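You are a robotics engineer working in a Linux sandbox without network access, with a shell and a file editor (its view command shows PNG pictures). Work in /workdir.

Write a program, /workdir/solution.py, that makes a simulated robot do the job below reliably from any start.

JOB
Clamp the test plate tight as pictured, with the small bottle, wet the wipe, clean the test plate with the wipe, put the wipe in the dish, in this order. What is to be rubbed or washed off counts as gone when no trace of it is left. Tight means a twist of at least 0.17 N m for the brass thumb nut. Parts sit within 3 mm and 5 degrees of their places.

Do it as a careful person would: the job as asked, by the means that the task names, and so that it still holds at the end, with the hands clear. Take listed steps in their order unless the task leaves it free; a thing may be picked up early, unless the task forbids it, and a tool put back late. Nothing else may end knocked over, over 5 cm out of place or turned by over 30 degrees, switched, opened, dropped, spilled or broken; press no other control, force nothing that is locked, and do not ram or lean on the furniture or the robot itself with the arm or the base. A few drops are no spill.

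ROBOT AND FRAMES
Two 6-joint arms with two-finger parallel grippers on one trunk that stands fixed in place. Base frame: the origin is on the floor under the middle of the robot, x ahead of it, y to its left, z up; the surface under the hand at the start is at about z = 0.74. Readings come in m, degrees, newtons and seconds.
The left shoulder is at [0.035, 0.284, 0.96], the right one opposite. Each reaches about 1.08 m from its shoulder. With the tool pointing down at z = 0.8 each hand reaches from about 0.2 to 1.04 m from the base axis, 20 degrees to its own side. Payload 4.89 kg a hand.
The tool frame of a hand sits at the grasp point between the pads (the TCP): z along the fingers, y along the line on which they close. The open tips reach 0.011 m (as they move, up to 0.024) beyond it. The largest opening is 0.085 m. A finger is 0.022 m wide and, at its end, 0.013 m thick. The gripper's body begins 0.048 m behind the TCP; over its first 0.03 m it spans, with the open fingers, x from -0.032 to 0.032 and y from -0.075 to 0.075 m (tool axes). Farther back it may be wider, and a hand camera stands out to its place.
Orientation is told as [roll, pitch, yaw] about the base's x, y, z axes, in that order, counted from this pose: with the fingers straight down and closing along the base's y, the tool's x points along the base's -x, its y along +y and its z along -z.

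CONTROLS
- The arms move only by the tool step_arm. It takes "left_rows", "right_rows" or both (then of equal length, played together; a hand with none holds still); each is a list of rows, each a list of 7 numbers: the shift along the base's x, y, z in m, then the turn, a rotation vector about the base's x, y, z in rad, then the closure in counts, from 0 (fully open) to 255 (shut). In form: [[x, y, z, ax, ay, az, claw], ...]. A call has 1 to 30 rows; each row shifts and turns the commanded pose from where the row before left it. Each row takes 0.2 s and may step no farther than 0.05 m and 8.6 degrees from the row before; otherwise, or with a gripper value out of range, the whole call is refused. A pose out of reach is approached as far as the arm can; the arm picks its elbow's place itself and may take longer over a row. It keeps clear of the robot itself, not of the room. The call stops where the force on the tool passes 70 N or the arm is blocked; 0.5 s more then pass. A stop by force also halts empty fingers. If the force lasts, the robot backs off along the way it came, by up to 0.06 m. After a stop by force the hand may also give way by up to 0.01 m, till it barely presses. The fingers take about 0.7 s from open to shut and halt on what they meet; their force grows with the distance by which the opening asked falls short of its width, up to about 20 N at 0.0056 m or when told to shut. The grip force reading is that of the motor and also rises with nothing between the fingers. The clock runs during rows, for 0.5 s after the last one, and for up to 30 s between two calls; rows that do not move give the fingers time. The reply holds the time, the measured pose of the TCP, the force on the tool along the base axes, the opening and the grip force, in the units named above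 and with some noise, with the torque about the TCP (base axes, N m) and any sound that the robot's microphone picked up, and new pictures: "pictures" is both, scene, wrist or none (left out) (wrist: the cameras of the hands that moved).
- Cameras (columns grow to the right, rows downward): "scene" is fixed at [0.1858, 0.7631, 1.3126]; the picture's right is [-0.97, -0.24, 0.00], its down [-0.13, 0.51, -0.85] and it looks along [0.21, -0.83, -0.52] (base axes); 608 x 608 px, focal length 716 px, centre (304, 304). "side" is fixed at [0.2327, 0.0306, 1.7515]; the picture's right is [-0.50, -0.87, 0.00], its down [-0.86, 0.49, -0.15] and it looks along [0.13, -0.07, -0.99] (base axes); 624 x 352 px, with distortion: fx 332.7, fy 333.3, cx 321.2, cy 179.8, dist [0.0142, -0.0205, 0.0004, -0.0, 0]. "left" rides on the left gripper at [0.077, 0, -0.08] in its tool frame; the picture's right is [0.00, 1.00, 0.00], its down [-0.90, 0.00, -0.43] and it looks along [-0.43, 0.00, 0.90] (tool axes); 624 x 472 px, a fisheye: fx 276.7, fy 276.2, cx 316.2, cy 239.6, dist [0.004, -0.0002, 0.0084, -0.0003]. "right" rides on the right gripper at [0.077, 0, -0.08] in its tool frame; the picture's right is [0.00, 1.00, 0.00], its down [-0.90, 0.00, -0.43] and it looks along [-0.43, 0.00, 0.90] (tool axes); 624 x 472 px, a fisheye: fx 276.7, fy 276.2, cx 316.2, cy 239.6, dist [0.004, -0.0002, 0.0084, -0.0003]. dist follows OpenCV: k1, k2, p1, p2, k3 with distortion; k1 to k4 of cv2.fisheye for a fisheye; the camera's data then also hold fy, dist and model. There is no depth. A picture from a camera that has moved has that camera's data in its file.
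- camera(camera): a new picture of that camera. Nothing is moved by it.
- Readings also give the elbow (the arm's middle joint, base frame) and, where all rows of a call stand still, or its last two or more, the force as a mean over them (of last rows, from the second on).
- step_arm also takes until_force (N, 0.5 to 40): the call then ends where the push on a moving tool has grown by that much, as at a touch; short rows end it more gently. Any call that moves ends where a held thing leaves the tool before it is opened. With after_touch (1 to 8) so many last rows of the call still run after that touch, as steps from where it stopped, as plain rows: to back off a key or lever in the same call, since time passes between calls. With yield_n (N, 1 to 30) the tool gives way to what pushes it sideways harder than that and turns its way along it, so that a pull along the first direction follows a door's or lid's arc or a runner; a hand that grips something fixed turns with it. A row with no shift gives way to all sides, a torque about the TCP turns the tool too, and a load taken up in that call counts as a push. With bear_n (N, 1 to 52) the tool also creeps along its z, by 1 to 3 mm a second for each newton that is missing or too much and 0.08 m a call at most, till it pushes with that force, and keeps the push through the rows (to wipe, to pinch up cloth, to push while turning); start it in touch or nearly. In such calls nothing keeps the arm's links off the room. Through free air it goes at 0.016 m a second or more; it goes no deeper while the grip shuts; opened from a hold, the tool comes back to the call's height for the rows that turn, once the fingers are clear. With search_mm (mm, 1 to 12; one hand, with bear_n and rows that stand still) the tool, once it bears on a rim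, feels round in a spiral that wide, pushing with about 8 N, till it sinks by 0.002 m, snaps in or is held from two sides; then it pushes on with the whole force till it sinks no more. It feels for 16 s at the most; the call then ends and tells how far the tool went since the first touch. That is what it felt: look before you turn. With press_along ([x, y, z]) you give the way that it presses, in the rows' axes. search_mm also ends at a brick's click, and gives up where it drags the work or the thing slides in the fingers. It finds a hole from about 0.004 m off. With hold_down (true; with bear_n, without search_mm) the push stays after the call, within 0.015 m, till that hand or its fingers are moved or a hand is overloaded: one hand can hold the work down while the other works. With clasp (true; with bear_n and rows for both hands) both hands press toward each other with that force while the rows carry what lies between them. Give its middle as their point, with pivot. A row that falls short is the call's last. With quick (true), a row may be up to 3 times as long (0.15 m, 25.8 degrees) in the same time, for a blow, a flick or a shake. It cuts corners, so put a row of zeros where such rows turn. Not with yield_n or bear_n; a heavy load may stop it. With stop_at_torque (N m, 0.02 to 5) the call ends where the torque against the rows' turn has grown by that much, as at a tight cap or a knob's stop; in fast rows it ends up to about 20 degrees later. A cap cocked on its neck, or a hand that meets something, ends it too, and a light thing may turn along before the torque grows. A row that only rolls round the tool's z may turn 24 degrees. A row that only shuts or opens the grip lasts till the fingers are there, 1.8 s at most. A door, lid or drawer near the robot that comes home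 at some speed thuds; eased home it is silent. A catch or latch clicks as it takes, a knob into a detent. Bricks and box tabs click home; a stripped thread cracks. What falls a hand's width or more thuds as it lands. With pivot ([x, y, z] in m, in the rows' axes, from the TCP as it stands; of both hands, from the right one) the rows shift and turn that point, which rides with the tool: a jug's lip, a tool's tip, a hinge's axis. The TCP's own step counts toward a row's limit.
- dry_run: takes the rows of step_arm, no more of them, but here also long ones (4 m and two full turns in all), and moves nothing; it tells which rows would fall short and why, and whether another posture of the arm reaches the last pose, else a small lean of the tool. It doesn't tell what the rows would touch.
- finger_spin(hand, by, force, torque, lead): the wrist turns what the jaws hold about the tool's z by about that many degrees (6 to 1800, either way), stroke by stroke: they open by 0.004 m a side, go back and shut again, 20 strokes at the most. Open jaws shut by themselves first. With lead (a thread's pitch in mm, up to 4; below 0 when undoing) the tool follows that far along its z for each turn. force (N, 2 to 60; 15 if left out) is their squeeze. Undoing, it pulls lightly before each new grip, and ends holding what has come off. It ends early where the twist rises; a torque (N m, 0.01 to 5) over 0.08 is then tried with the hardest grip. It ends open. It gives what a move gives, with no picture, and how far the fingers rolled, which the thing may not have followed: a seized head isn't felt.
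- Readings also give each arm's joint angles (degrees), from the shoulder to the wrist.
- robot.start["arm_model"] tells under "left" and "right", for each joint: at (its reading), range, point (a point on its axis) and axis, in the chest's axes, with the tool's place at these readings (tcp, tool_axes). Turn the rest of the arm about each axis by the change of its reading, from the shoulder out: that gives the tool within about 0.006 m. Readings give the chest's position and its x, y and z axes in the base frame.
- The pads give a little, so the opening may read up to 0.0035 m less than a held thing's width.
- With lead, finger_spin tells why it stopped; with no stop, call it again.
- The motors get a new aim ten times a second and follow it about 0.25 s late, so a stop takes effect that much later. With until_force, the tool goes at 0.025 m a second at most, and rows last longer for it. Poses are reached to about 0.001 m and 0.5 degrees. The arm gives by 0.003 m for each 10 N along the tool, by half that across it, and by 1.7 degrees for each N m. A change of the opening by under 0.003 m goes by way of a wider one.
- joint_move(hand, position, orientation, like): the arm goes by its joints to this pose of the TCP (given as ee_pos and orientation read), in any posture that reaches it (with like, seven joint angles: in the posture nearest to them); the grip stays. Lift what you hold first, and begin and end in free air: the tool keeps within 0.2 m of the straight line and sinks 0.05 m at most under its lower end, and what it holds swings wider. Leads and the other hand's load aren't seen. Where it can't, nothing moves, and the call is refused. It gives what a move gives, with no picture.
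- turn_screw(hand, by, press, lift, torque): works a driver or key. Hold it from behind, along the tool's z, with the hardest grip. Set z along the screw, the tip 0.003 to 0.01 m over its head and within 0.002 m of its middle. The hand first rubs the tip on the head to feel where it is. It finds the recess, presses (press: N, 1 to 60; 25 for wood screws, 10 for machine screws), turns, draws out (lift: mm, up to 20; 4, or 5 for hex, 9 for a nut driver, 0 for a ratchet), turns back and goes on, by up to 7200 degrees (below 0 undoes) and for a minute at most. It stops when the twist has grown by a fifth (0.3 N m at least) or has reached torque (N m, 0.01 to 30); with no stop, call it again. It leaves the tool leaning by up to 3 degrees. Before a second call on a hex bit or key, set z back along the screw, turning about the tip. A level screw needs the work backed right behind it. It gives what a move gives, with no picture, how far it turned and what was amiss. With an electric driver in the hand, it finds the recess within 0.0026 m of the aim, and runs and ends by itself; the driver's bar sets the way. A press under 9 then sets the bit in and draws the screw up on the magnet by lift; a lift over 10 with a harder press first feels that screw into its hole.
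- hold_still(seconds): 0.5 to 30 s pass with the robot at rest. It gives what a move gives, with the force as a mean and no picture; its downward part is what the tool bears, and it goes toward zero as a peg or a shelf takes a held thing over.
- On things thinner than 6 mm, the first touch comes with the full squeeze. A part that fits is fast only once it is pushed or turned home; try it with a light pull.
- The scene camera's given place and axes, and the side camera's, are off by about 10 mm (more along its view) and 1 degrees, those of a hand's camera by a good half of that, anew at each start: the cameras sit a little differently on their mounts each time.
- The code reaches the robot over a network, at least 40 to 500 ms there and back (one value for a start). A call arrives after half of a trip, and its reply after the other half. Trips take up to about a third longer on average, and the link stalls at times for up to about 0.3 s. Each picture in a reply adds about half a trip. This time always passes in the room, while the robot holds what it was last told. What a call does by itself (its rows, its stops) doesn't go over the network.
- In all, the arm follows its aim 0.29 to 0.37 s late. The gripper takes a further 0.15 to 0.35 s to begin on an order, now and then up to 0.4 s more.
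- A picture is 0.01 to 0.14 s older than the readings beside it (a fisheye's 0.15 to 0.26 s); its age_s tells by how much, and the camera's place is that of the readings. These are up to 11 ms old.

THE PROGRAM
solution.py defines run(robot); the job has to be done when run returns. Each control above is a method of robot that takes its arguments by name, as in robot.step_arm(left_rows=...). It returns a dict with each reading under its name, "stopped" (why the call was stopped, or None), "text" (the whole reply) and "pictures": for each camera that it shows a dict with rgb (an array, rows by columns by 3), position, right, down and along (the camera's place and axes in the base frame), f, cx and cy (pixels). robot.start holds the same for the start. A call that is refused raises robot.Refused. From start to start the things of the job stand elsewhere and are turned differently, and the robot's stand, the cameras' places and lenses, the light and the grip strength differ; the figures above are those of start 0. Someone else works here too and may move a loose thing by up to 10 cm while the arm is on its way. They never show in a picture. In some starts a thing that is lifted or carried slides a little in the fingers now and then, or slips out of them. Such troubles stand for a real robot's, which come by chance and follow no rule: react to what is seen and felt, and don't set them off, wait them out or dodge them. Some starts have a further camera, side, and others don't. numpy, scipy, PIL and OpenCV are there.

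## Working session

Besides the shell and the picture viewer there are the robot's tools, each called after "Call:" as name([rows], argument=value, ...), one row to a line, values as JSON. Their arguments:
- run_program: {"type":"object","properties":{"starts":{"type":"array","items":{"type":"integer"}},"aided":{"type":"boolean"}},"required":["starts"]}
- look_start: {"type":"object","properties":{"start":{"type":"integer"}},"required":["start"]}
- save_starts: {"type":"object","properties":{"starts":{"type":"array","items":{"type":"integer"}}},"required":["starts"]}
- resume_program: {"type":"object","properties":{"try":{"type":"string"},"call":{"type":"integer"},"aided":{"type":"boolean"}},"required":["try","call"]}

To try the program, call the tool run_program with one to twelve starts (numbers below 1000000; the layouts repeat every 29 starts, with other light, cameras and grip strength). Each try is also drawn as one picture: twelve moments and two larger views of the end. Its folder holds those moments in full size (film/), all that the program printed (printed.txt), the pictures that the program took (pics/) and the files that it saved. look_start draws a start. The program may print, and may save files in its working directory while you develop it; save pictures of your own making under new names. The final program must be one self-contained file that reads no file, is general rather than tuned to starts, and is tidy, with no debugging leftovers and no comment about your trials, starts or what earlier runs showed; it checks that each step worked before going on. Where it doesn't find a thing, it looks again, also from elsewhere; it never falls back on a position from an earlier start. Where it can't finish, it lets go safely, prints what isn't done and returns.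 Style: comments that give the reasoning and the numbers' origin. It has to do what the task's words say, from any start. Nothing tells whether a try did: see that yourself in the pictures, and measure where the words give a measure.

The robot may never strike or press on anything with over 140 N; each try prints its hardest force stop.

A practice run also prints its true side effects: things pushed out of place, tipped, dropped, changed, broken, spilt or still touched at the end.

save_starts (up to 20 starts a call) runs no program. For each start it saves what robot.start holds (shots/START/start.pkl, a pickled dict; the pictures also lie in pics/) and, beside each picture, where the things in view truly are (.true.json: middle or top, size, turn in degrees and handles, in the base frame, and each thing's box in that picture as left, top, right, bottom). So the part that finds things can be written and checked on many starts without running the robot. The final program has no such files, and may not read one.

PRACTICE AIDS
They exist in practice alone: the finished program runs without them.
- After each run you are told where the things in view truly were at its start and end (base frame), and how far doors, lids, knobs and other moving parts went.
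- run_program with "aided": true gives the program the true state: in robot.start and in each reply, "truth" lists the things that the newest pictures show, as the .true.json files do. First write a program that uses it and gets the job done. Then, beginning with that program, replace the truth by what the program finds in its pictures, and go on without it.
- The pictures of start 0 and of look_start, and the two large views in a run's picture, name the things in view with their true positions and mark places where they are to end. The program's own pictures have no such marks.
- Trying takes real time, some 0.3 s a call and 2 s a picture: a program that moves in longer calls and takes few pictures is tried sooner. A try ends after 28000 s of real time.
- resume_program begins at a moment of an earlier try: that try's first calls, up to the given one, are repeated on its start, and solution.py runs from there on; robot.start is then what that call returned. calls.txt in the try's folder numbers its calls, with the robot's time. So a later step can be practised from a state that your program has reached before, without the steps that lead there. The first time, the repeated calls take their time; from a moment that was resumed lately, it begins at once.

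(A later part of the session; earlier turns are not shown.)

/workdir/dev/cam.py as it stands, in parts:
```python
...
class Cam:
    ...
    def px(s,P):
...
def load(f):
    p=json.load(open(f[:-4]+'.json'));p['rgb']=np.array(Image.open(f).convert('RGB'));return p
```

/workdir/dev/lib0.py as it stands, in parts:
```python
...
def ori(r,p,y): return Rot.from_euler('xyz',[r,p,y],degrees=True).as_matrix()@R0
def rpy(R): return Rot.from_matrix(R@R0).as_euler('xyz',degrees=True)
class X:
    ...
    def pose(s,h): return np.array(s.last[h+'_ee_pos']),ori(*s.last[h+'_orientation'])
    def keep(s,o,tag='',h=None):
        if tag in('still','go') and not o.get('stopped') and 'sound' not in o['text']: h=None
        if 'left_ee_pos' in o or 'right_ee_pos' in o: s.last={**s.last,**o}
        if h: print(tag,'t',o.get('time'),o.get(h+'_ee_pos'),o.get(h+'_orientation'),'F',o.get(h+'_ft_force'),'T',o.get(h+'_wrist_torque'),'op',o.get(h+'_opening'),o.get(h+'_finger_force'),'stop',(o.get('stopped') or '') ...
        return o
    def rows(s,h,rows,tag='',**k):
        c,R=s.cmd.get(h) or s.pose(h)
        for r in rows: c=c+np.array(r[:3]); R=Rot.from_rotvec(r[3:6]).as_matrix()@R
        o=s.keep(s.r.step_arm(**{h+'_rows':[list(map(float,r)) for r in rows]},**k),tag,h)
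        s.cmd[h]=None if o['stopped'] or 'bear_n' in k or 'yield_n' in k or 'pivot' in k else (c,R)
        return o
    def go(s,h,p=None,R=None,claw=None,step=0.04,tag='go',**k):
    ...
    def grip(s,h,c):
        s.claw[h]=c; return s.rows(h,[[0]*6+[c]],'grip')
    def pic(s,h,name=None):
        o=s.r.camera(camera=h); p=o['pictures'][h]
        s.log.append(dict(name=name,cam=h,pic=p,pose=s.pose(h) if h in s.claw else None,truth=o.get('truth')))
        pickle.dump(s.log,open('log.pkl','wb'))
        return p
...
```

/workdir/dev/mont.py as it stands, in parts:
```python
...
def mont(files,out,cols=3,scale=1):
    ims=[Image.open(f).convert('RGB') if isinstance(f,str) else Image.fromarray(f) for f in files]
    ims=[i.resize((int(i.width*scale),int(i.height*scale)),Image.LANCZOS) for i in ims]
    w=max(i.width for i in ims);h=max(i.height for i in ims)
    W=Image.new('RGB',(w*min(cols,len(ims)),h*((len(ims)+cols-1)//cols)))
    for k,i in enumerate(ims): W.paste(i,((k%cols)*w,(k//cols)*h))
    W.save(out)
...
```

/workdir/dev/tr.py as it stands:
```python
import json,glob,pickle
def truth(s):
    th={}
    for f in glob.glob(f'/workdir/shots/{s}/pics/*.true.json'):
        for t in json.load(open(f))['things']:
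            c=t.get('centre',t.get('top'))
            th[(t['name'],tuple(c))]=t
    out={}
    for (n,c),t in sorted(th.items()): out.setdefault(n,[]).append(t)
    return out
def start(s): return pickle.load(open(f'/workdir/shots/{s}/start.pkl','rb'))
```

View /workdir/start0/pics/000_scene.png

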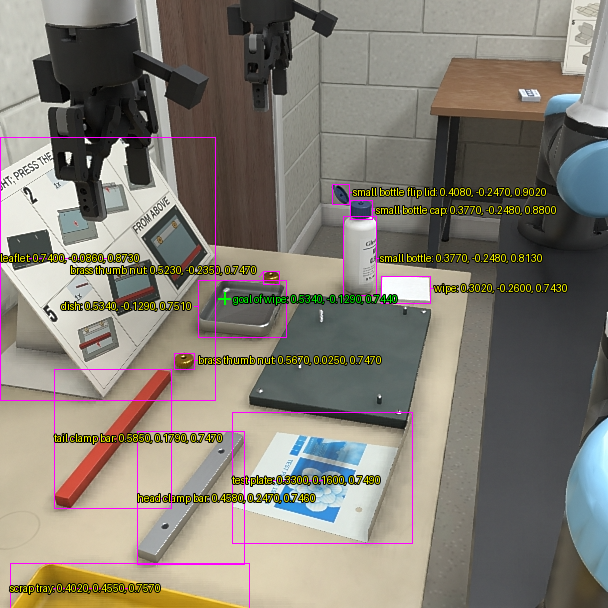

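```bash
cd /workdir; python3 -c "
import sys; sys.path.insert(0,'dev')
from tr import *
s=start(3)
for k,v in s.items():
    if k=='pictures': print(k,list(v)); continue
    print(k,v)
"; cat truth.txt | head -80
```

```text
stopped None
text time: 0.0
left_ee_pos: [0.6069, 0.3447, 1.0179]
left_orientation: [0.0, 0.0, 0.0]
left_ft_force: [0.1, 1.2, -0.5]
left_wrist_torque: [0.0, 0.05, 0.0]
left_opening: 0.0852
left_finger_force: 0.0
left_joint angles: [-6.2, 8.4, 0.0, 99.5, 107.9, 90.0, -6.2]
left_elbow: [0.1201, 0.4204, 1.3782]
right_ee_pos: [0.6387, -0.2614, 1.0854]
right_orientation: [0.0, 0.0, 0.0]
right_ft_force: [-0.3, -0.3, -0.2]
right_wrist_torque: [0.01, -0.03, 0.02]
right_opening: 0.0854
right_finger_force: 0.1
right_joint angles: [2.4, 13.0, 0.0, 83.9, 96.9, 90.0, 2.4]
right_elbow: [0.1515, -0.4088, 1.3727]
chest position: [-0.0001, 0.0, 0.9599]
chest axes: [[1.0, 0.0, 0.0], [0.0, 1.0, 0.0], [0.0, 0.0, 1.0]]
time 0.0
left_ee_pos [0.6069, 0.3447, 1.0179]
left_orientation [0.0, 0.0, 0.0]
left_ft_force [0.1, 1.2, -0.5]
left_wrist_torque [0.0, 0.05, 0.0]
left_opening 0.0852
left_finger_force 0.0
left_joint angles [-6.2, 8.4, 0.0, 99.5, 107.9, 90.0, -6.2]
left_elbow [0.1201, 0.4204, 1.3782]
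right_ee_pos [0.6387, -0.2614, 1.0854]
right_orientation [0.0, 0.0, 0.0]
right_ft_force [-0.3, -0.3, -0.2]
right_wrist_torque [0.01, -0.03, 0.02]
right_opening 0.0854
right_finger_force 0.1
right_joint angles [2.4, 13.0, 0.0, 83.9, 96.9, 90.0, 2.4]
right_elbow [0.1515, -0.4088, 1.3727]
chest position [-0.0001, 0.0, 0.9599]
chest axes [[1.0, 0.0, 0.0], [0.0, 1.0, 0.0], [0.0, 0.0, 1.0]]
pictures ['scene', 'right', 'left', 'side']
arm_model {'left': {'at': [-6.2, 8.45, 0.0, 99.48, 107.94, 89.98, -6.19], 'range': [[-170.0, 170.0], [-95.0, 112.0], [0.0, 0.0], [2.0, 164.0], [-66.0, 273.0], [-170.0, 170.0], [-175.0, 175.0]], 'point': [[0.06, 0.42, 0.0], [0.0749, 0.2828, 0.0], [0.0749, 0.2828, 0.0], [0.1228, 0.4198, 0.4204], [0.4936, 0.4601, 0.2997], [0.5073, 0.3338, 0.2997], [0.6068, 0.3446, 0.1997]], 'axis': [[0.0, 0.0, -1.0], [-0.108, 0.9941, 0.0], [0.0, 0.0, 0.0], [-0.108, 0.9941, 0.0], [0.108, -0.9941, 0.0], [0.9941, 0.108, 0.0002], [-0.0003, 0.0003, 1.0]], 'slides': [False, False, False, False, False, False, False], 'tcp': [0.6068, 0.3445, 0.0577], 'tool_axes': [[-1.0, -0.0002, -0.0003], [-0.0002, 1.0, -0.0003], [0.0003, -0.0003, -1.0]]}, 'right': {'at': [2.43, 13.01, 0.0, 83.85, 96.87, 90.0, 2.43], 'range': [[-170.0, 170.0], [-95.0, 112.0], [0.0, 0.0], [2.0, 164.0], [-66.0, 273.0], [-170.0, 170.0], [-175.0, 175.0]], 'point': [[0.06, -0.42, 0.0], [0.0542, -0.2821, 0.0], [0.0542, -0.2821, 0.0], [0.1553, -0.409, 0.4141], [0.5442, -0.3925, 0.3672], [0.5388, -0.2656, 0.3672], [0.6387, -0.2614, 0.2672]], 'axis': [[0.0, 0.0, 1.0], [-0.0423, 0.9991, 0.0], [0.0, 0.0, 0.0], [-0.0423, 0.9991, 0.0], [0.0423, -0.9991, 0.0], [-0.9991, -0.0423, 0.0], [0.0, 0.0, -1.0]], 'slides': [False, False, False, False, False, False, False], 'tcp': [0.6387, -0.2614, 0.1252], 'tool_axes': [[-1.0, 0.0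, 0.0], [0.0, 1.0, 0.0], [0.0, 0.0, -1.0]]}}
===== 0 ['side', 'scene', 'right', 'left']
   brass thumb nut (0.523, -0.235, 0.747) [0.025, 0.025, 0.015] -43.0 
   brass thumb nut (0.567, 0.025, 0.747) [0.025, 0.025, 0.015] -173.0 
   dish (0.534, -0.129, 0.751) [0.13, 0.11, 0.022] -86.0 
   head clamp bar (0.458, 0.247, 0.746) [0.19, 0.022, 0.013] 83.0 
   leaflet (0.74, -0.086, 0.873) [0.42, 0.193, 0.265] -89.0 
   scrap tray (0.402, 0.455, 0.757) [0.13, 0.29, 0.035] -90.0 
   small bottle (0.377, -0.248, 0.813) [0.05, 0.049, 0.146] -88.0 
   small bottle cap (0.377, -0.248, 0.88) [0.032, 0.032, 0.019] -88.0 
   small bottle flip lid (0.408, -0.247, 0.902) None None 130.0
   tail clamp bar (0.585, 0.179, 0.747) [0.24, 0.018, 0.015] 88.0 
   test plate (0.33, 0.16, 0.749) [0.2, 0.15, 0.018] 85.0 
   waste (0.534, -0.129, 0.744) [0.124, 0.104] -86.0 
   wipe (0.302, -0.26, 0.743) None None 
===== 1 ['side', 'scene', 'right', 'left']
   brass thumb nut (0.471, -0.256, 0.747) [0.025, 0.025, 0.015] -116.0 
   brass thumb nut (0.695, -0.011, 0.747) [0.025, 0.025, 0.015] 131.0 
   dish (0.655, -0.15, 0.751) [0.13, 0.11, 0.022] -90.0 
   gum pipe (0.502, 0.695, 0.853) [0.226, 0.028, 0.018] -90.0 
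   head clamp bar (0.563, 0.244, 0.746) [0.19, 0.022, 0.013] 109.0 
   keeper cap (0.502, 0.59, 0.874) [0.024, 0.038, 0.024] -90.0 
   leaflet (0.791, 0.695, 0.873) [0.42, 0.193, 0.265] -90.0 
   leaflet (0.837, -0.074, 0.873) [0.42, 0.193, 0.265] -88.0 
   scrap tray (0.502, 0.455, 0.757) [0.13, 0.29, 0.035] -90.0 
   small bottle (0.545, -0.263, 0.813) [0.05, 0.049, 0.146] 15.0 
   small bottle cap (0.545, -0.263, 0.88) [0.032, 0.032, 0.019] 15.0 
   small bottle flip lid (0.537, -0.233, 0.902) None None 130.0
   tail clamp bar (0.699, 0.198, 0.747) [0.24, 0.018, 0.015] -91.0 
   test plate (0.402, 0.211, 0.749) [0.2, 0.15, 0.018] -93.0 
   waste (0.655, -0.15, 0.744) [0.124, 0.104] -90.0 
   wipe (0.402, -0.26, 0.743) None None 
===== 2 ['side', 'scene', 'right', 'left']
   brass thumb nut (0.465, 0.036, 0.747) [0.025, 0.025, 0.015] 29.0 
   brass thumb nut (0.593, 0.202, 0.747) [0.025, 0.025, 0.015] 107.0 
   dish (0.544, -0.171, 0.751) [0.13, 0.11, 0.022] -100.0 
   gum pipe (0.402, 0.695, 0.853) [0.226, 0.028, 0.018] -90.0 
   head clamp bar (0.445, 0.253, 0.746) [0.19, 0.022, 0.013] -86.0 
   keeper cap (0.402, 0.59, 0.874) [0.024, 0.038, 0.024] -90.0 
   leaflet (0.691, 0.695, 0.873) [0.42, 0.193, 0.265] -90.0 
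   leaflet (0.733, -0.031, 0.873) [0.42, 0.193, 0.265] -87.0 
   scrap tray (0.402, 0.455, 0.757) [0.13, 0.29, 0.035] -90.0 
   small bottle (0.557, 0.005, 0.813) [0.05, 0.049, 0.146] 102.0 
   small bottle cap (0.557, 0.005, 0.88) [0.032, 0.032, 0.019] 102.0 
   small bottle flip lid (0.527, -0.001, 0.902) None None 130.0
   tail clamp bar (0.516, 0.194, 0.747) [0.24, 0.018, 0.015] -91.0 
   test plate (0.327, 0.215, 0.749) [0.2, 0.15, 0.018] -93.0 
   waste (0.544, -0.171, 0.744) [0.124, 0.104] -100.0 
   wipe (0.302, -0.26, 0.743) None None 
===== 3 ['side', 'scene', 'right', 'left']
   brass thumb nut (0.391, -0.246, 0.747) [0.025, 0.025, 0.015] -42.0 
   brass thumb nut (0.582, 0.122, 0.747) [0.025, 0.025, 0.015] -120.0 
   dish (0.559, -0.142, 0.751) [0.13, 0.11, 0.022] -110.0 
   gum pipe (0.402, 0.695, 0.853) [0.226, 0.028, 0.018] -90.0 
   head clamp bar (0.461, 0.255, 0.746) [0.19, 0.022, 0.013] -92.0 
   keeper cap (0.402, 0.59, 0.874) [0.024, 0.038, 0.024] -90.0 
   leaflet (0.691, 0.695, 0.873) [0.42, 0.193, 0.265] -90.0 
   leaflet (0.751, 0.035, 0.873) [0.42, 0.193, 0.265] -91.0 
   scrap tray (0.402, 0.455, 0.757) [0.13, 0.29, 0.035] -90.0 
   small bottle (0.524, -0.283, 0.813) [0.05, 0.049, 0.146] -145.0 
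   small bottle cap (0.524, -0.283, 0.88) [0.032, 0.032, 0.019] -145.0 
   small bottle flip lid (0.542, -0.309, 0.902) None None 130.0
   tail clamp bar (0.523, 0.138, 0.747) [0.24, 0.018, 0.015] -85.0 
   test plate (0.346, 0.209, 0.749) [0.2, 0.15, 0.018] -89.0 
   waste (0.559, -0.142, 0.744) [0.124, 0.104] -110.0 
   wipe (0.302, -0.26, 0.743) None None 
===== 4 ['side', 'scene', 'right', 'left']
   brass thumb nut (0.567, 0.034, 0.747) [0.025, 0.025, 0.015] 48.0 
   brass thumb nut (0.584, 0.082, 0.747) [0.025, 0.025, 0.015] -78.0 
   dish (0.585, -0.24, 0.751) [0.13, 0.11, 0.022] 116.0 
   gum pipe (0.452, 0.695, 0.853) [0.226, 0.028, 0.018] -90.0 
   head clamp bar (0.516, 0.248, 0.746) [0.19, 0.022, 0.013] -82.0 
   keeper cap (0.452, 0.59, 0.874) [0.024, 0.038, 0.024] -90.0 
   leaflet (0.741, 0.695, 0.873) [0.42, 0.193, 0.265] -90.0 
   leaflet (0.793, 0.038, 0.873) [0.42, 0.193, 0.265] -91.0 
   scrap tray (0.452, 0.455, 0.757) [0.13, 0.29, 0.035] -90.0 
   small bottle (0.577, -0.039, 0.813) [0.05, 0.049, 0.146] 75.0 
   small bottle cap (0.577, -0.039, 0.88) [0.032, 0.032, 0.019] 75.0 
   small bottle flip lid (0.547, -0.031, 0.902) None None 130.0
   tail clamp bar (0.638, 0.241, 0.747) [0.24, 0.018, 0.015] -94.0 
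   test plate (0.371, 0.182, 0.749) [0.2, 0.15, 0.018] -1.0 
```

```bash
cd /workdir; cat runs/013_start3/printed.txt | cut -c1-700; cat runs/013_start3/calls.txt | tail -30 | cut -c1-200
```

```text
solution.py:64: RuntimeWarning: invalid value encountered in arccos
  x.rows(h,rows,tag); print('tilt',np.degrees(np.arccos((R@ax)[2])).round(),x.last['right_joint angles'])
tilt nan [-45.0, -22.3, 0.0, 150.3, 77.0, 52.1, -153.5]
tilt 76.0 [-46.8, -22.7, 0.0, 152.5, 78.2, 54.0, -144.5]
hold t 358.1 [0.2924, -0.2639, 0.9012] [17.6, -58.3, 70.0] F [0.3, -0.2, -2.5] T [0.02, -0.04, -0.05] op 0.0488 11.8 stop  []
[0.09, 0.04, -1.6]
[{'name': 'wipe', 'centre': [0.302, -0.26, 0.743], 'corners': [[0.259, -0.228, 0.743], [0.27, -0.303, 0.743], [0.345, -0.292, 0.743], [0.334, -0.217, 0.743]], 'top_z': 0.744}]
tilt 107.0 [-39.4, -14.9, 0.0, 154.1, 91.3, 48.3, -93.7]
hold t 362.4 [0.3087, -0.2428, 0.8784] [54.8, -29.6, 19.5] F [-0.1, 0.9, -0.9] T [0.01, -0.03, -0.01] op 0.0488 12.2 stop  []
[-0.06, -0.04, -1.41]
[{'name': 'wipe', 'centre': [0.302, -0.26, 0.743], 'corners': [[0.259, -0.228, 0.743], [0.27, -0.303, 0.743], [0.345, -0.292, 0.743], [0.334, -0.217, 0.743]], 'top_z': 0.744}]
tilt 120.0 [-31.8, -5.2, 0.0, 150.0, 102.0, 42.9, -40.8]
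hold t 366.8 [0.3504, -0.2338, 0.874] [59.6, 9.3, -5.0] F [-0.3, 0.0, -1.4] T [-0.03, 0.01, 0.0] op 0.0488 12.0 stop  []
[0.13, -0.07, -1.52]
[{'name': 'wipe', 'centre': [0.302, -0.26, 0.743], 'corners': [[0.259, -0.228, 0.743], [0.27, -0.303, 0.743], [0.345, -0.292, 0.743], [0.334, -0.217, 0.743]], 'top_z': 0.744}]
grip t 368.6 [0.3504, -0.2337, 0.8737] [59.5, 9.3, -5.0] F [0.0, 0.8, -1.4] T [0.0, -0.01, -0.03] op 0.0488 16.8 stop  []
hold t 370.6 [0.3504, -0.2337, 0.8737] [59.5, 9.3, -5.0] F [0.0, -0.3, -1.3] T [-0.01, -0.05, 0.0] op 0.0488 16.3 stop  []
[-0.04, 0.01, -1.58]
[{'name': 'wipe', 'centre': [0.302, -0.26, 0.743], 'corners': [[0.259, -0.228, 0.743], [0.27, -0.303, 0.743], [0.345, -0.292, 0.743], [0.334, -0.217, 0.743]], 'top_z': 0.744}]
grip t 372.4 [0.3504, -0.2336, 0.8734] [59.5, 9.2, -5.0] F [0.9, 0.7, -1.8] T [-0.07, 0.03, 0.01] op 0.0488 25.4 stop  []
hold t 374.5 [0.3504, -0.2336, 0.8734] [59.5, 9.2, -5.0] F [0.4, -0.8, -2.3] T [-0.04, 0.0, -0.01] op 0.0488 24.8 stop  []
[-0.11, 0.02, -1.55]
[{'name': 'wipe', 'centre': [0.302, -0.26, 0.743], 'corners': [[0.259, -0.228, 0.743], [0.27, -0.303, 0.743], [0.345, -0.292, 0.743], [0.334, -0.217, 0.743]], 'top_z': 0.744}]
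grip t 376.2 [0.3504, -0.2335, 0.8739] [59.5, 9.2, -5.0] F [-0.4, -0.3, -1.2] T [-0.01, -0.03, 0.01] op 0.0488 41.6 stop  []
hold t 378.3 [0.3504, -0.2335, 0.8739] [59.5, 9.2, -5.0] F [0.1, -0.1, -1.3] T [-0.04, -0.01, -0.02] op 0.0488 41.7 stop  []
[-0.05, 0.0, -1.57]
[{'name': 'wipe', 'centre': [0.302, -0.26, 0.743], 'corners': [[0.259, -0.228, 0.743], [0.27, -0.303, 0.743], [0.345, -0.292, 0.743], [0.334, -0.217, 0.743]], 'top_z': 0.744}]
grip t 380.1 [0.3504, -0.2335, 0.8735] [59.9, 9.1, -4.9] F [-0.1, -0.7, -1.4] T [0.0, -0.03, 0.0] op 0.0488 10.9 stop  []
hold t 382.1 [0.3504, -0.2335, 0.8735] [59.9, 9.1, -4.9] F [0.3, 0.7, -0.8] T [-0.02, -0.05, 0.0] op 0.0488 10.8 stop  []
[-0.09, -0.09, -1.34]
[{'name': 'wipe', 'centre': [0.302, -0.26, 0.743], 'corners': [[0.259, -0.228, 0.743], [0.27, -0.303, 0.743], [0.345, -0.292, 0.743], [0.334, -0.217, 0.743]], 'top_z': 0.744}]
152 339.9 s step_arm
153 342.7 s step_arm
154 344.4 s step_arm
155 347.0 s step_arm
156 350.1 s step_arm
157 352.5 s step_arm
158 354.9 s step_arm
159 356.0 s step_arm
160 358.1 s hold_still
161 358.2 s camera
162 360.4 s step_arm
163 362.4 s hold_still
164 362.5 s camera
165 364.7 s step_arm
166 366.8 s hold_still
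167 366.9 s camera
168 368.6 s step_arm
169 370.6 s hold_still
170 370.7 s camera
171 372.4 s step_arm
172 374.5 s hold_still
173 374.6 s camera
174 376.2 s step_arm
175 378.3 s hold_still
176 378.4 s camera
177 380.1 s step_arm
178 382.1 s hold_still
179 382.2 s camera
180 382.3 s camera
181 382.5 s camera
```

```bash
cd /workdir; cat > dev/kin.py <<'EOF'
import numpy as np
from scipy.spatial.transform import Rotation as Rot
class Kin:
    def __init__(s,start,h):
        m=start['arm_model'][h]; A=np.array(start['chest axes'],float).T; o=np.array(start['chest position'],float)
        s.use=[i for i,a in enumerate(m['axis']) if np.linalg.norm(a)>.5]
        g=lambda k:np.array(m[k],float)[s.use]
        s.q0=np.radians(g('at')); s.lim=np.radians(g('range')); s.pt=g('point')@A.T+o
        s.ax=g('axis')@A.T; s.ax/=np.linalg.norm(s.ax,axis=1,keepdims=True)
        s.tcp=A@np.array(m['tcp'])+o; u,_,vt=np.linalg.svd(A@np.array(m['tool_axes']).T); s.R=u@vt
    def fk(s,q):
        R=np.eye(3); t=np.zeros(3); P=[];W=[]
        for a,p,d in zip(s.ax,s.pt,q-s.q0):
            P.append(R@p+t); W.append(R@a)
            K=np.array([[0,-a[2],a[1]],[a[2],0,-a[0]],[-a[1],a[0],0]]); Q=np.eye(3)+np.sin(d)*K+(1-np.cos(d))*K@K
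            t=t+R@(p-Q@p); R=R@Q
        return R@s.tcp+t,R@s.R,np.array(P),np.array(W)
    def ik(s,p,R,q):
        q=q.copy()
        for _ in range(30):
            c,Rc,P,W=s.fk(q); e=np.r_[p-c,Rot.from_matrix(R@Rc.T).as_rotvec()]
            if np.abs(e).max()<1e-4: return q
            J=np.r_[np.cross(W,c-P).T,W.T]
            d=J.T@np.linalg.solve(J@J.T+1e-5*np.eye(6),e); q+=d*min(1,.5/np.abs(d).max())
        return None
EOF
cat > /tmp/t.py <<'EOF'
import sys; sys.path.insert(0,'dev')
from tr import *; from kin import *
exec(open('dev/lib0.py').read())
st=start(3); k=Kin(st,'right')
q=np.radians([-31.8, -5.2, 150.0, 102.0, 42.9, -40.8]); p,R,P,W=k.fk(q); print(p,rpy(R)); print(P.round(3))
q=np.radians([-45.0, -22.3,  150.3, 77.0, 52.1, -153.5]); p,R,P,W=k.fk(q); print(p,rpy(R)); print(P.round(3))
p0=np.array([0.5242,-0.2877,0.9269]); R0_=ori(0,-60,90)
q=k.q0
Rs=ori(0,0,0); 
for i in range(1,21):
    w=Rot.from_matrix(R0_@Rs.T).as_rotvec(); q=k.ik(k.tcp+(p0-k.tcp)*i/20,Rot.from_rotvec(w*i/20).as_matrix()@Rs,q)
print(np.degrees(q).round(1))
noz=(np.array([0.524,-0.283,0.993])-p0)@R0_; ax=R0_[2]
for az,pit,z in [(60,-60,1.0),(30,-60,1.0),(30,-30,1.0),(30,0,.95),(30,30,.87),(30,60,.8),(30,75,.8),(30,89,.8)]:
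    R=ori(0,pit,az); n=np.array([.302,-.26,z]) if pit>-40 else np.array([.5,-.26,z]); q=k.ik(n-R@noz,R,q); print(az,pit,np.degrees(q).round(0),'tilt',np.degrees(np.arccos(np.clip((R@ax)[2],-1,1))).round(),(n-R@noz).round(3)); print(k.fk(q)[2][3:].round(2).tolist())
EOF
python3 /tmp/t.py
```

```text
[ 0.35039949 -0.23389573  0.87393675] [59.59091629  9.39252964 -5.00467366]
[[ 0.06  -0.42   0.96 ]
 [ 0.133 -0.303  0.96 ]
 [ 0.031 -0.394  1.383]
 [ 0.223 -0.513  1.063]
 [ 0.29  -0.405  1.063]
 [ 0.351 -0.357  0.945]]
[ 0.30368485 -0.26407714  0.91381175] [  0.09613841 -60.23258515  89.83855384]
[[ 0.06  -0.42   0.96 ]
 [ 0.158 -0.322  0.96 ]
 [-0.049 -0.301  1.353]
 [ 0.169 -0.519  1.112]
 [ 0.259 -0.43   1.112]
 [ 0.304 -0.387  0.984]]
[ -26.    11.6  121.5   95.9   38.9 -134.3]
60 -60 [-28.   1. 148. 152.  30. -86.] tilt 0.0 [ 0.498 -0.264  0.934]
[[0.25, -0.51, 1.05], [0.3, -0.4, 1.05], [0.44, -0.37, 1.0]]
30 -60 [-19.  15. 158. 222.  49. -30.] tilt 0.0 [ 0.496 -0.263  0.934]
[[0.21, -0.47, 0.98], [0.25, -0.35, 0.98], [0.39, -0.32, 1.0]]AttributeError: 'NoneType' object has no attribute 'degrees'

The above exception was the direct cause of the following exception:

Traceback (most recent call last):
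  File "/tmp/t.py", line 15, in <module>
    R=ori(0,pit,az); n=np.array([.302,-.26,z]) if pit>-40 else np.array([.5,-.26,z]); q=k.ik(n-R@noz,R,q); print(az,pit,np.degrees(q).round(0),'tilt',np.degrees(np.arccos(np.clip((R@ax)[2],-1,1))).round(),(n-R@noz).round(3)); print(k.fk(q)[2][3:].round(2).tolist())
                                                                                                                        ~~~~~~~~~~^^^
TypeError: loop of ufunc does not support argument 0 of type NoneType which has no callable degrees method
```

```bash
cd /workdir; cat > /tmp/t.py <<'EOF'
import sys; sys.path.insert(0,'dev')
from tr import *; from kin import *
exec(open('dev/lib0.py').read())
st=start(3); k=Kin(st,'right')
p0=np.array([0.5242,-0.2877,0.9269]); R0_=ori(0,-60,90)
q=k.q0
def track(q,p,R):
    c,Rs,_,_=k.fk(q); w=Rot.from_matrix(R@Rs.T).as_rotvec()
    for i in range(1,21):
        q=k.ik(c+(p-c)*i/20,Rot.from_rotvec(w*i/20).as_matrix()@Rs,q)
    return q
q=track(q,p0,R0_)
print(np.degrees(q).round(1))
noz=(np.array([0.524,-0.283,0.993])-p0)@R0_; ax=R0_[2]
for az,pit,xy,z in [(90,-30,(.45,-.26),1.0),(90,0,(.35,-.26),.95),(90,30,(.302,-.26),.87),(90,60,(.302,-.26),.8),(90,75,(.302,-.26),.8),(90,85,(.302,-.26),.8)]:
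    R=ori(0,pit,az); n=np.array([*xy,z]); q=track(q,n-R@noz,R); print(az,pit,np.degrees(q).round(0),'tilt',np.degrees(np.arccos(np.clip((R@ax)[2],-1,1))).round(),(n-R@noz).round(3)); print(k.fk(q)[2][3:].round(2).tolist())
EOF
python3 /tmp/t.py; tail -12 runs/012_start3/printed.txt | cut -c1-300; ls runs/013_start3/pics | tail
```

```text
[ -26.    11.6  121.5   95.9   38.9 -134.3]
90 -30 [ -20.   -9.  130.  111.   62. -113.] tilt 30.0 [ 0.45  -0.297  0.945]
[[0.31, -0.5, 1.17], [0.36, -0.38, 1.17], [0.45, -0.37, 1.07]]
90 0 [ -7. -23. 142. 119.  90. -97.] tilt 60.0 [ 0.35  -0.32   0.921]
[[0.24, -0.43, 1.16], [0.25, -0.31, 1.16], [0.35, -0.32, 1.06]]
90 30 [ 17. -11. 146. 125. 119. -70.] tilt 90.0 [ 0.302 -0.326  0.875]
[[0.25, -0.36, 1.1], [0.21, -0.23, 1.1], [0.3, -0.26, 1.0]]
90 60 [ 33.  15. 136. 108. 137. -38.] tilt 120.0 [ 0.302 -0.315  0.837]
[[0.31, -0.25, 1.03], [0.24, -0.14, 1.03], [0.3, -0.19, 0.91]]
90 75 [ 37.  24. 127.  85. 140. -19.] tilt 135.0 [ 0.302 -0.303  0.85 ]
[[0.35, -0.2, 1.0], [0.27, -0.09, 1.0], [0.3, -0.17, 0.89]]
90 85 [ 39.  31. 121.  70. 141.  -6.] tilt 145.0 [ 0.302 -0.294  0.857]
[[0.37, -0.16, 0.98], [0.29, -0.06, 0.98], [0.3, -0.15, 0.87]]
truth small bottle [0.524, -0.283, 0.813] -145.0 0
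[-33.5, 20.0, 0.0, 120.4, 97.0, 43.6, -142.8]
at t 331.0 [0.5241, -0.2879, 0.8272] [-0.2, -60.0, 90.1] F [0.1, 0.6, -0.3] T [0.0, -0.01, 0.03] op 0.0854 0.0 stop  []
truth small bottle [0.524, -0.283, 0.813] -145.0 0
grip t 333.7 [0.5241, -0.2879, 0.8273] [-0.2, -60.0, 90.1] F [0.0, 0.0, -0.3] T [-0.01, 0.01, -0.03] op 0.0532 0.1 stop  []
grip t 335.3 [0.5241, -0.2879, 0.8273] [-0.2, -60.0, 90.1] F [0.2, 0.2, 0.1] T [0.02, -0.04, 0.02] op 0.0496 0.2 stop  []
grip t 337.0 [0.5241, -0.2879, 0.8273] [-0.2, -60.0, 90.1] F [-0.5, -0.6, 0.4] T [0.0, -0.01, -0.02] op 0.0497 0.0 stop  []
grip t 338.6 [0.5241, -0.2879, 0.8273] [-0.2, -60.0, 90.1] F [0.0, -0.3, -0.2] T [-0.01, 0.01, -0.01] op 0.0489 5.0 stop  []
grip t 339.8 [0.5242, -0.2879, 0.8273] [-0.2, -60.0, 90.0] F [1.5, -0.5, 0.5] T [-0.01, 0.01, -0.01] op 0.0489 12.0 stop  []
lift t 342.5 [0.5242, -0.2877, 0.9269] [-0.2, -60.0, 90.1] F [-0.5, -0.6, -1.0] T [0.02, 0.0, -0.01] op 0.0489 12.1 stop  []
[-0.25, 0.08, -1.47]
truth small bottle [0.524, -0.283, 0.913] -145.0 0
208_left.json
208_left.png
211_left.json
211_left.png
215_left.json
215_left.png
216_right.json
216_right.png
217_scene.json
217_scene.png
```

```bash
cd /workdir; cat > dev/e10.py <<'EOF'
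def run(robot):
    x=X(robot); h='right'; x.claw[h]=116
    p,R=x.pose(h); noz=(np.array([0.524,-0.283,0.993])-p)@R; ax=R[2,:]
    print(x.pose('left')[0],x.last['left_orientation'],x.last['left_joint angles'])
    def to(n,R,tag='to'):
        p0,Rc=x.cmd.get(h) or x.pose(h); n0=p0+Rc@noz; w=Rot.from_matrix(R@Rc.T).as_rotvec()
        k=int(max(1,np.ceil(np.linalg.norm(w)/.13),np.ceil(np.linalg.norm(n-n0)/.03))); rows=[]
        for i in range(1,k+1):
            Ri=Rot.from_rotvec(w*i/k).as_matrix()@Rc; pi=n0+(n-n0)*i/k-Ri@noz; rows.append([*(pi-p0),*(w/k),x.claw[h]]); p0=pi
        x.rows(h,rows,tag); print(x.last['right_joint angles'])
    W=np.array([.302,-.26,0])
    def look():
        x.keep(robot.hold_still(seconds=1.5),'hold',h); print(x.last['right_mean force']); x.pic('left'); print([t for t in x.log[-1]['truth'] if t['name']=='wipe' or t['name'] not in('test plate','head clamp bar','tail clamp bar','brass thumb nut','small bottle','small bottle cap','small bottle flip lid','dish','leaflet','waste')])
    to(np.array([.45,-.26,1.0]),ori(0,-30,90))
    to(np.array([.35,-.26,.95]),ori(0,0,90))
    to(W+[0,0,.87],ori(0,30,90))
    x.go('left',R=ori(0,0,0),tag='l'); x.go('left',[.58,.0,.95],ori(0,0,-80),tag='l'); x.go('left',[0.48,-0.21,0.85],ori(0,-20,-160),tag='l')
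    look()
    to(W+[0,0,.80],ori(0,60,90)); look()
    to(W+[0,0,.79],ori(0,80,90)); look()
    for c in(120,126,140,255):
        x.grip(h,c); look()
    x.grip(h,116); look(); x.pic(h); x.pic('scene')
EOF
cat dev/lib0.py dev/e10.py > solution.py
```

```text
(no output)
```

Call:
resume_program(try="012_start3", call=154, aided=true)

```text
start 3: the program ran to its end; ended at 388 s after 31 calls; force stops 0; side effects: spilled 28 ml or g; something was spilt; picture: runs/014_start3/film.png
truly, at the start (base frame, m): test plate middle [0.346, 0.209, 0.749], turned -89.0 degrees; head clamp bar middle [0.461, 0.255, 0.746], turned -92.0 degrees; tail clamp bar middle [0.523, 0.138, 0.747], turned -85.0 degrees; brass thumb nut middle [0.391, -0.246, 0.747], turned -42.0 degrees; brass thumb nut middle [0.582, 0.122, 0.747], turned -120.0 degrees; small bottle middle [0.524, -0.283, 0.813], turned -145.0 degrees; wipe middle [0.302, -0.26, 0.743]; waste top [0.559, -0.142, 0.744], turned -110.0 degrees; small bottle flip lid middle [0.542, -0.309, 0.902], turned to 130.0 degrees (shut 0.0, open 140.0); small bottle cap middle [0.524, -0.283, 0.88], turned -145.0 degrees; keeper cap middle [0.402, 0.59, 0.874], turned -90.0 degrees; scrap tray middle [0.402, 0.455, 0.757], turned -90.0 degrees; dish middle [0.559, -0.142, 0.751], turned -110.0 degrees; leaflet middle [0.751, 0.035, 0.873], turned -91.0 degrees; leaflet middle [0.691, 0.695, 0.873], turned -90.0 degrees; gum pipe middle [0.402, 0.695, 0.853], turned -90.0 degrees
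truly, at the end (base frame, m): test plate middle [0.353, -0.05, 0.765], turned -90.0 degrees; head clamp bar middle [0.406, -0.049, 0.763], turned -90.0 degrees; tail clamp bar middle [0.289, -0.05, 0.764], turned -90.0 degrees; brass thumb nut middle [0.391, -0.246, 0.747], turned -42.0 degrees; brass thumb nut middle [0.406, 0.01, 0.777], turned -142.0 degrees; small bottle middle [0.303, -0.312, 0.852], turned 152.0 degrees; wipe middle [0.302, -0.26, 0.742]; waste top [0.559, -0.142, 0.744], turned -110.0 degrees; small bottle cap middle [0.303, -0.269, 0.801], turned 152.0 degrees; small bottle flip lid middle [0.321, -0.235, 0.801], turned to 129.9 degrees (shut 0.0, open 140.0); dish middle [0.559, -0.142, 0.751], turned -110.0 degrees; leaflet middle [0.751, 0.035, 0.873], turned -91.0 degrees
truly, parts that move: small bottle flip lid turns from 0 (shut) to 140 (open) degrees: 130 at the start, 129.9 to 130 on the way, 129.9 at the end
[-0.1, 80.3, 90.2] F [0.0, 0.8, -1.4] T [0.02, 0.01, -0.03] op 0.0488 12.3 stop  []
[-0.09, 0.0, -1.57]
[{'name': 'wipe', 'centre': [0.302, -0.26, 0.742], 'corners': [[0.259, -0.228, 0.743], [0.27, -0.303, 0.743], [0.345, -0.292, 0.743], [0.334, -0.217, 0.743]], 'top_z': 0.743}]
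grip t 371.0 [0.3033, -0.2985, 0.8443] [-0.1, 80.3, 90.2] F [0.3, -0.1, -1.5] T [-0.01, 0.0, -0.01] op 0.0488 16.7 stop  []
hold t 373.1 [0.3033, -0.2985, 0.8443] [-0.1, 80.3, 90.2] F [-1.1, 1.2, -1.6] T [0.04, 0.03, -0.01] op 0.0488 16.8 stop  []
[0.05, 0.05, -1.43]
[{'name': 'wipe', 'centre': [0.302, -0.26, 0.742], 'corners': [[0.259, -0.228, 0.743], [0.27, -0.303, 0.743], [0.345, -0.292, 0.743], [0.334, -0.217, 0.743]], 'top_z': 0.743}]
grip t 374.8 [0.3033, -0.2986, 0.8451] [-0.1, 80.3, 90.2] F [0.0, -1.2, -1.5] T [0.01, -0.03, -0.03] op 0.0488 24.5 stop  []
hold t 376.9 [0.3033, -0.2986, 0.8451] [-0.1, 80.3, 90.2] F [-0.1, 0.5, -1.7] T [0.03, -0.01, -0.01] op 0.0488 25.0 stop  []
[-0.09, -0.07, -1.28]
[{'name': 'wipe', 'centre': [0.302, -0.26, 0.742], 'corners': [[0.259, -0.228, 0.743], [0.27, -0.303, 0.743], [0.345, -0.292, 0.743], [0.334, -0.217, 0.743]], 'top_z': 0.743}]
grip t 378.7 [0.3033, -0.2986, 0.8449] [-0.1, 80.3, 90.2] F [-0.6, -0.4, -1.2] T [0.01, 0.0, 0.01] op 0.0488 41.4 stop  []
hold t 380.8 [0.3033, -0.2986, 0.8449] [-0.1, 80.3, 90.2] F [-0.3, 0.0, -1.7] T [0.03, 0.0, 0.0] op 0.0488 41.5 stop  []
[-0.08, -0.13, -1.07]
[{'name': 'wipe', 'centre': [0.302, -0.26, 0.742], 'corners': [[0.259, -0.228, 0.742], [0.27, -0.303, 0.743], [0.345, -0.292, 0.743], [0.334, -0.217, 0.742]], 'top_z': 0.743}]
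grip t 381.8 [0.3033, -0.2986, 0.8449] [-0.1, 80.3, 90.2] F [1.0, -0.3, -1.7] T [-0.04, 0.01, 0.01] op 0.0488 41.6 stop  []
hold t 383.9 [0.3033, -0.2986, 0.8449] [-0.1, 80.3, 90.2] F [0.0, 0.2, -0.9] T [0.0, 0.0, 0.04] op 0.0488 41.1 stop  []
[0.04, 0.14, -1.42]
[{'name': 'wipe', 'centre': [0.302, -0.26, 0.742], 'corners': [[0.259, -0.228, 0.742], [0.27, -0.303, 0.743], [0.345, -0.292, 0.743], [0.334, -0.217, 0.742]], 'top_z': 0.743}]
grip t 385.6 [0.3033, -0.2986, 0.8447] [-0.1, 80.3, 90.2] F [0.0, -0.6, -1.7] T [0.02, 0.01, -0.01] op 0.0488 10.5 stop  []
hold t 387.7 [0.3033, -0.2986, 0.8447] [-0.1, 80.3, 90.2] F [0.4, -0.5, -1.1] T [-0.02, -0.01, 0.02] op 0.0488 11.0 stop  []
[-0.13, 0.06, -1.09]
[{'name': 'wipe', 'centre': [0.302, -0.26, 0.742], 'corners': [[0.259, -0.228, 0.742], [0.27, -0.303, 0.743], [0.345, -0.292, 0.743], [0.334, -0.217, 0.742]], 'top_z': 0.743}]
```

```bash
cd /workdir; cat runs/014_start3/printed.txt | grep -v "^\[{" | cut -c1-250; ls runs/014_start3/pics | tail -24; cat dev/mont.py
```

```text
[ 0.2968 -0.0456  0.8677] [0.0, -0.1, 127.2] [48.2, 15.3, 0.0, 116.3, 131.5, 90.0, 175.4]
to t 346.2 [0.4505, -0.298, 0.9457] [-0.4, -29.8, 90.2] F [-0.1, 0.5, -2.2] T [0.04, 0.0, 0.03] op 0.0488 12.2 stop  []
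[-19.9, -9.0, 0.0, 130.7, 111.0, 62.0, -112.6]
to t 347.9 [0.3507, -0.3203, 0.9216] [-0.2, 0.3, 89.9] F [0.0, 0.1, -0.7] T [0.09, 0.07, -0.01] op 0.0488 12.8 stop  []
[-6.7, -23.4, 0.0, 141.8, 118.7, 90.3, -96.7]
to t 349.7 [0.3025, -0.3266, 0.876] [-0.1, 30.3, 90.4] F [0.9, -0.3, -1.4] T [0.01, 0.04, -0.01] op 0.0488 11.6 stop  []
[17.3, -11.4, 0.0, 145.9, 125.0, 118.9, -70.7]
l t 353.6 [0.2969, -0.0457, 0.8681] [0.2, 0.0, 0.0] F [0.5, -0.4, 0.8] T [-0.02, 0.04, 0.01] op 0.0852 0.2 stop  []
l t 356.5 [0.5794, 0.0003, 0.9497] [0.0, 0.0, -80.0] F [0.1, -0.2, 0.2] T [-0.01, 0.03, 0.01] op 0.0852 0.1 stop  []
l t 359.4 [0.4791, -0.2105, 0.8502] [0.1, -19.9, -159.8] F [0.8, -0.4, -0.8] T [0.01, 0.02, -0.02] op 0.0852 0.2 stop  []
hold t 361.5 [0.3022, -0.3266, 0.876] [0.0, 30.3, 90.4] F [0.7, 0.3, -1.3] T [0.03, 0.0, -0.01] op 0.0488 12.0 stop  []
[0.02, 0.07, -1.37]
to t 363.4 [0.3027, -0.3146, 0.8385] [0.4, 60.1, 90.5] F [-0.3, -0.2, -1.1] T [0.02, 0.01, -0.01] op 0.0488 12.2 stop  []
[32.7, 15.1, 0.0, 135.8, 107.8, 136.9, -38.1]
hold t 365.5 [0.3026, -0.3148, 0.8384] [0.4, 60.0, 90.5] F [-0.4, 0.2, -1.7] T [0.0, 0.01, 0.02] op 0.0488 11.4 stop  []
[0.02, 0.14, -1.43]
to t 367.1 [0.3032, -0.2984, 0.8446] [-0.2, 80.3, 90.1] F [0.6, -0.3, -1.6] T [-0.01, 0.03, 0.0] op 0.0488 12.0 stop  []
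[38.1, 29.2, 0.0, 123.7, 78.5, 141.1, -12.2]
hold t 369.2 [0.3033, -0.2985, 0.8445] [-0.1, 80.3, 90.2] F [0.0, 0.8, -1.4] T [0.02, 0.01, -0.03] op 0.0488 12.3 stop  []
[-0.09, 0.0, -1.57]
grip t 371.0 [0.3033, -0.2985, 0.8443] [-0.1, 80.3, 90.2] F [0.3, -0.1, -1.5] T [-0.01, 0.0, -0.01] op 0.0488 16.7 stop  []
hold t 373.1 [0.3033, -0.2985, 0.8443] [-0.1, 80.3, 90.2] F [-1.1, 1.2, -1.6] T [0.04, 0.03, -0.01] op 0.0488 16.8 stop  []
[0.05, 0.05, -1.43]
grip t 374.8 [0.3033, -0.2986, 0.8451] [-0.1, 80.3, 90.2] F [0.0, -1.2, -1.5] T [0.01, -0.03, -0.03] op 0.0488 24.5 stop  []
hold t 376.9 [0.3033, -0.2986, 0.8451] [-0.1, 80.3, 90.2] F [-0.1, 0.5, -1.7] T [0.03, -0.01, -0.01] op 0.0488 25.0 stop  []
[-0.09, -0.07, -1.28]
grip t 378.7 [0.3033, -0.2986, 0.8449] [-0.1, 80.3, 90.2] F [-0.6, -0.4, -1.2] T [0.01, 0.0, 0.01] op 0.0488 41.4 stop  []
hold t 380.8 [0.3033, -0.2986, 0.8449] [-0.1, 80.3, 90.2] F [-0.3, 0.0, -1.7] T [0.03, 0.0, 0.0] op 0.0488 41.5 stop  []
[-0.08, -0.13, -1.07]
grip t 381.8 [0.3033, -0.2986, 0.8449] [-0.1, 80.3, 90.2] F [1.0, -0.3, -1.7] T [-0.04, 0.01, 0.01] op 0.0488 41.6 stop  []
hold t 383.9 [0.3033, -0.2986, 0.8449] [-0.1, 80.3, 90.2] F [0.0, 0.2, -0.9] T [0.0, 0.0, 0.04] op 0.0488 41.1 stop  []
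[0.04, 0.14, -1.42]
grip t 385.6 [0.3033, -0.2986, 0.8447] [-0.1, 80.3, 90.2] F [0.0, -0.6, -1.7] T [0.02, 0.01, -0.01] op 0.0488 10.5 stop  []
hold t 387.7 [0.3033, -0.2986, 0.8447] [-0.1, 80.3, 90.2] F [0.4, -0.5, -1.1] T [-0.02, -0.01, 0.02] op 0.0488 11.0 stop  []
[-0.13, 0.06, -1.09]
198_left.json
198_left.png
201_left.json
201_left.png
204_left.json
204_left.png
207_left.json
207_left.png
210_left.json
210_left.png
214_left.json
214_left.png
217_left.json
217_left.png
220_left.json
220_left.png
221_right.json
221_right.png
222_scene.json
222_scene.png
import sys,glob
from PIL import Image
def mont(files,out,cols=3,scale=1):
    ims=[Image.open(f).convert('RGB') if isinstance(f,str) else Image.fromarray(f) for f in files]
    ims=[i.resize((int(i.width*scale),int(i.height*scale)),Image.LANCZOS) for i in ims]
    w=max(i.width for i in ims);h=max(i.height for i in ims)
    W=Image.new('RGB',(w*min(cols,len(ims)),h*((len(ims)+cols-1)//cols)))
    for k,i in enumerate(ims): W.paste(i,((k%cols)*w,(k//cols)*h))
    W.save(out)
if __name__=='__main__':
    d=sys.argv[1]; fs=sorted(glob.glob(d+'/pics/*.png'))
    sel=eval('fs['+sys.argv[2]+']') if ':' in sys.argv[2] else [fs[int(i)] for i in sys.argv[2].split(',')]
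    print(len(fs),[f.split('/')[-1] for f in sel])
    mont(sel,sys.argv[5] if len(sys.argv)>5 else '/workdir/pics/m.png',int(sys.argv[3]) if len(sys.argv)>3 else 3,float(sys.argv[4]) if len(sys.argv)>4 else 1)
```

View /workdir/runs/014_start3/film.png

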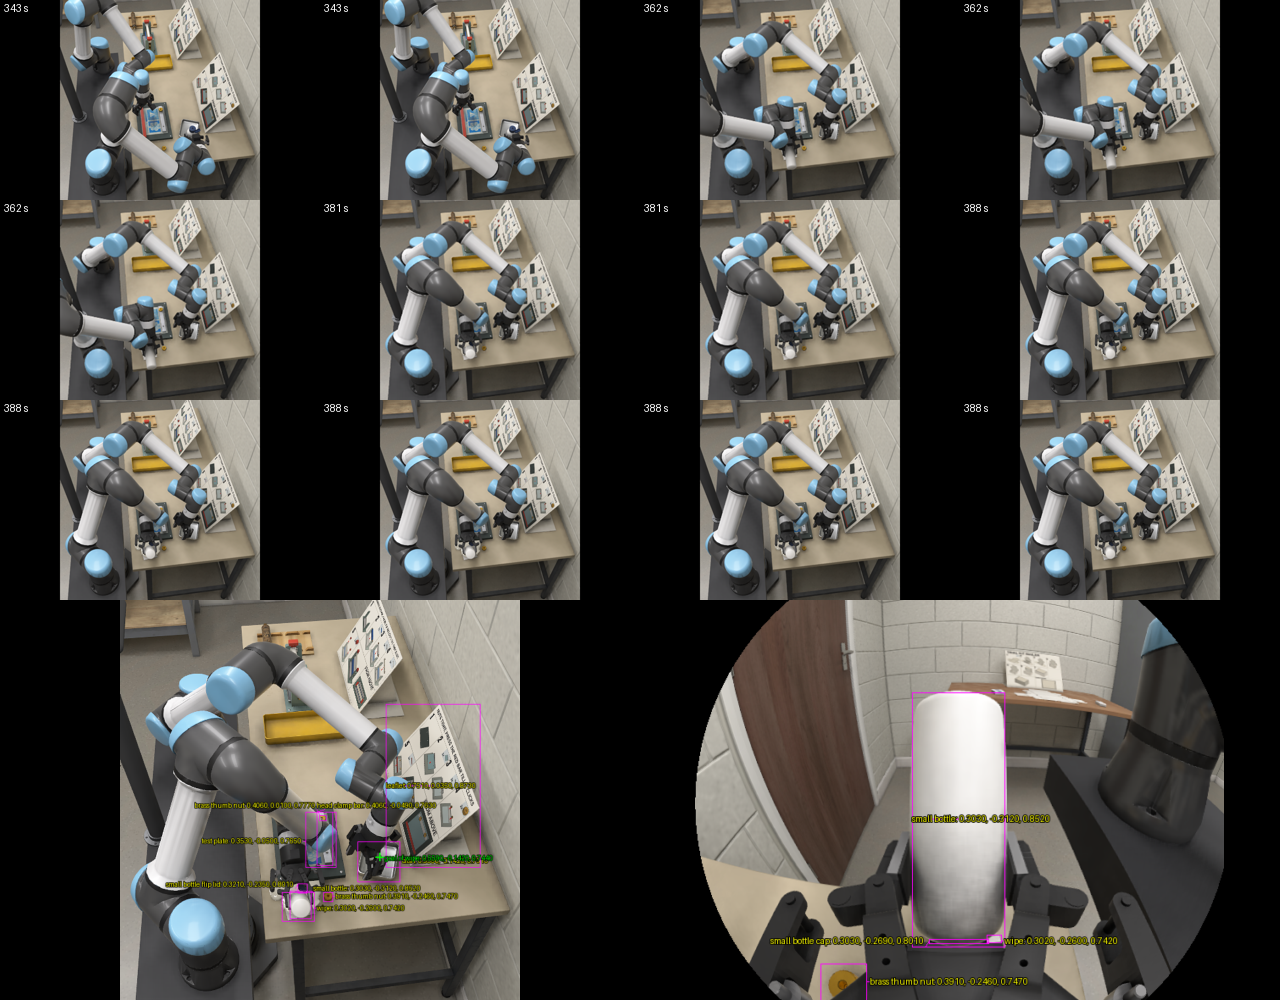

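```bash
cd /workdir; python3 - <<'EOF'
import sys,pickle; sys.path.insert(0,'dev')
from cam import *; from mont import mont
L=pickle.load(open('runs/014_start3/log.pkl','rb'))
ims=[]
for l in L:
    if l['cam']!='left': continue
    c=Cam(l['pic']); u,v=c.px([.302,-.26,.765]).astype(int)
    ims.append(l['pic']['rgb'][max(0,v-90):v+70,u-110:u+110])
mont(ims,'pics/m.png',3,2)
EOF
```

```text
(no output)
```

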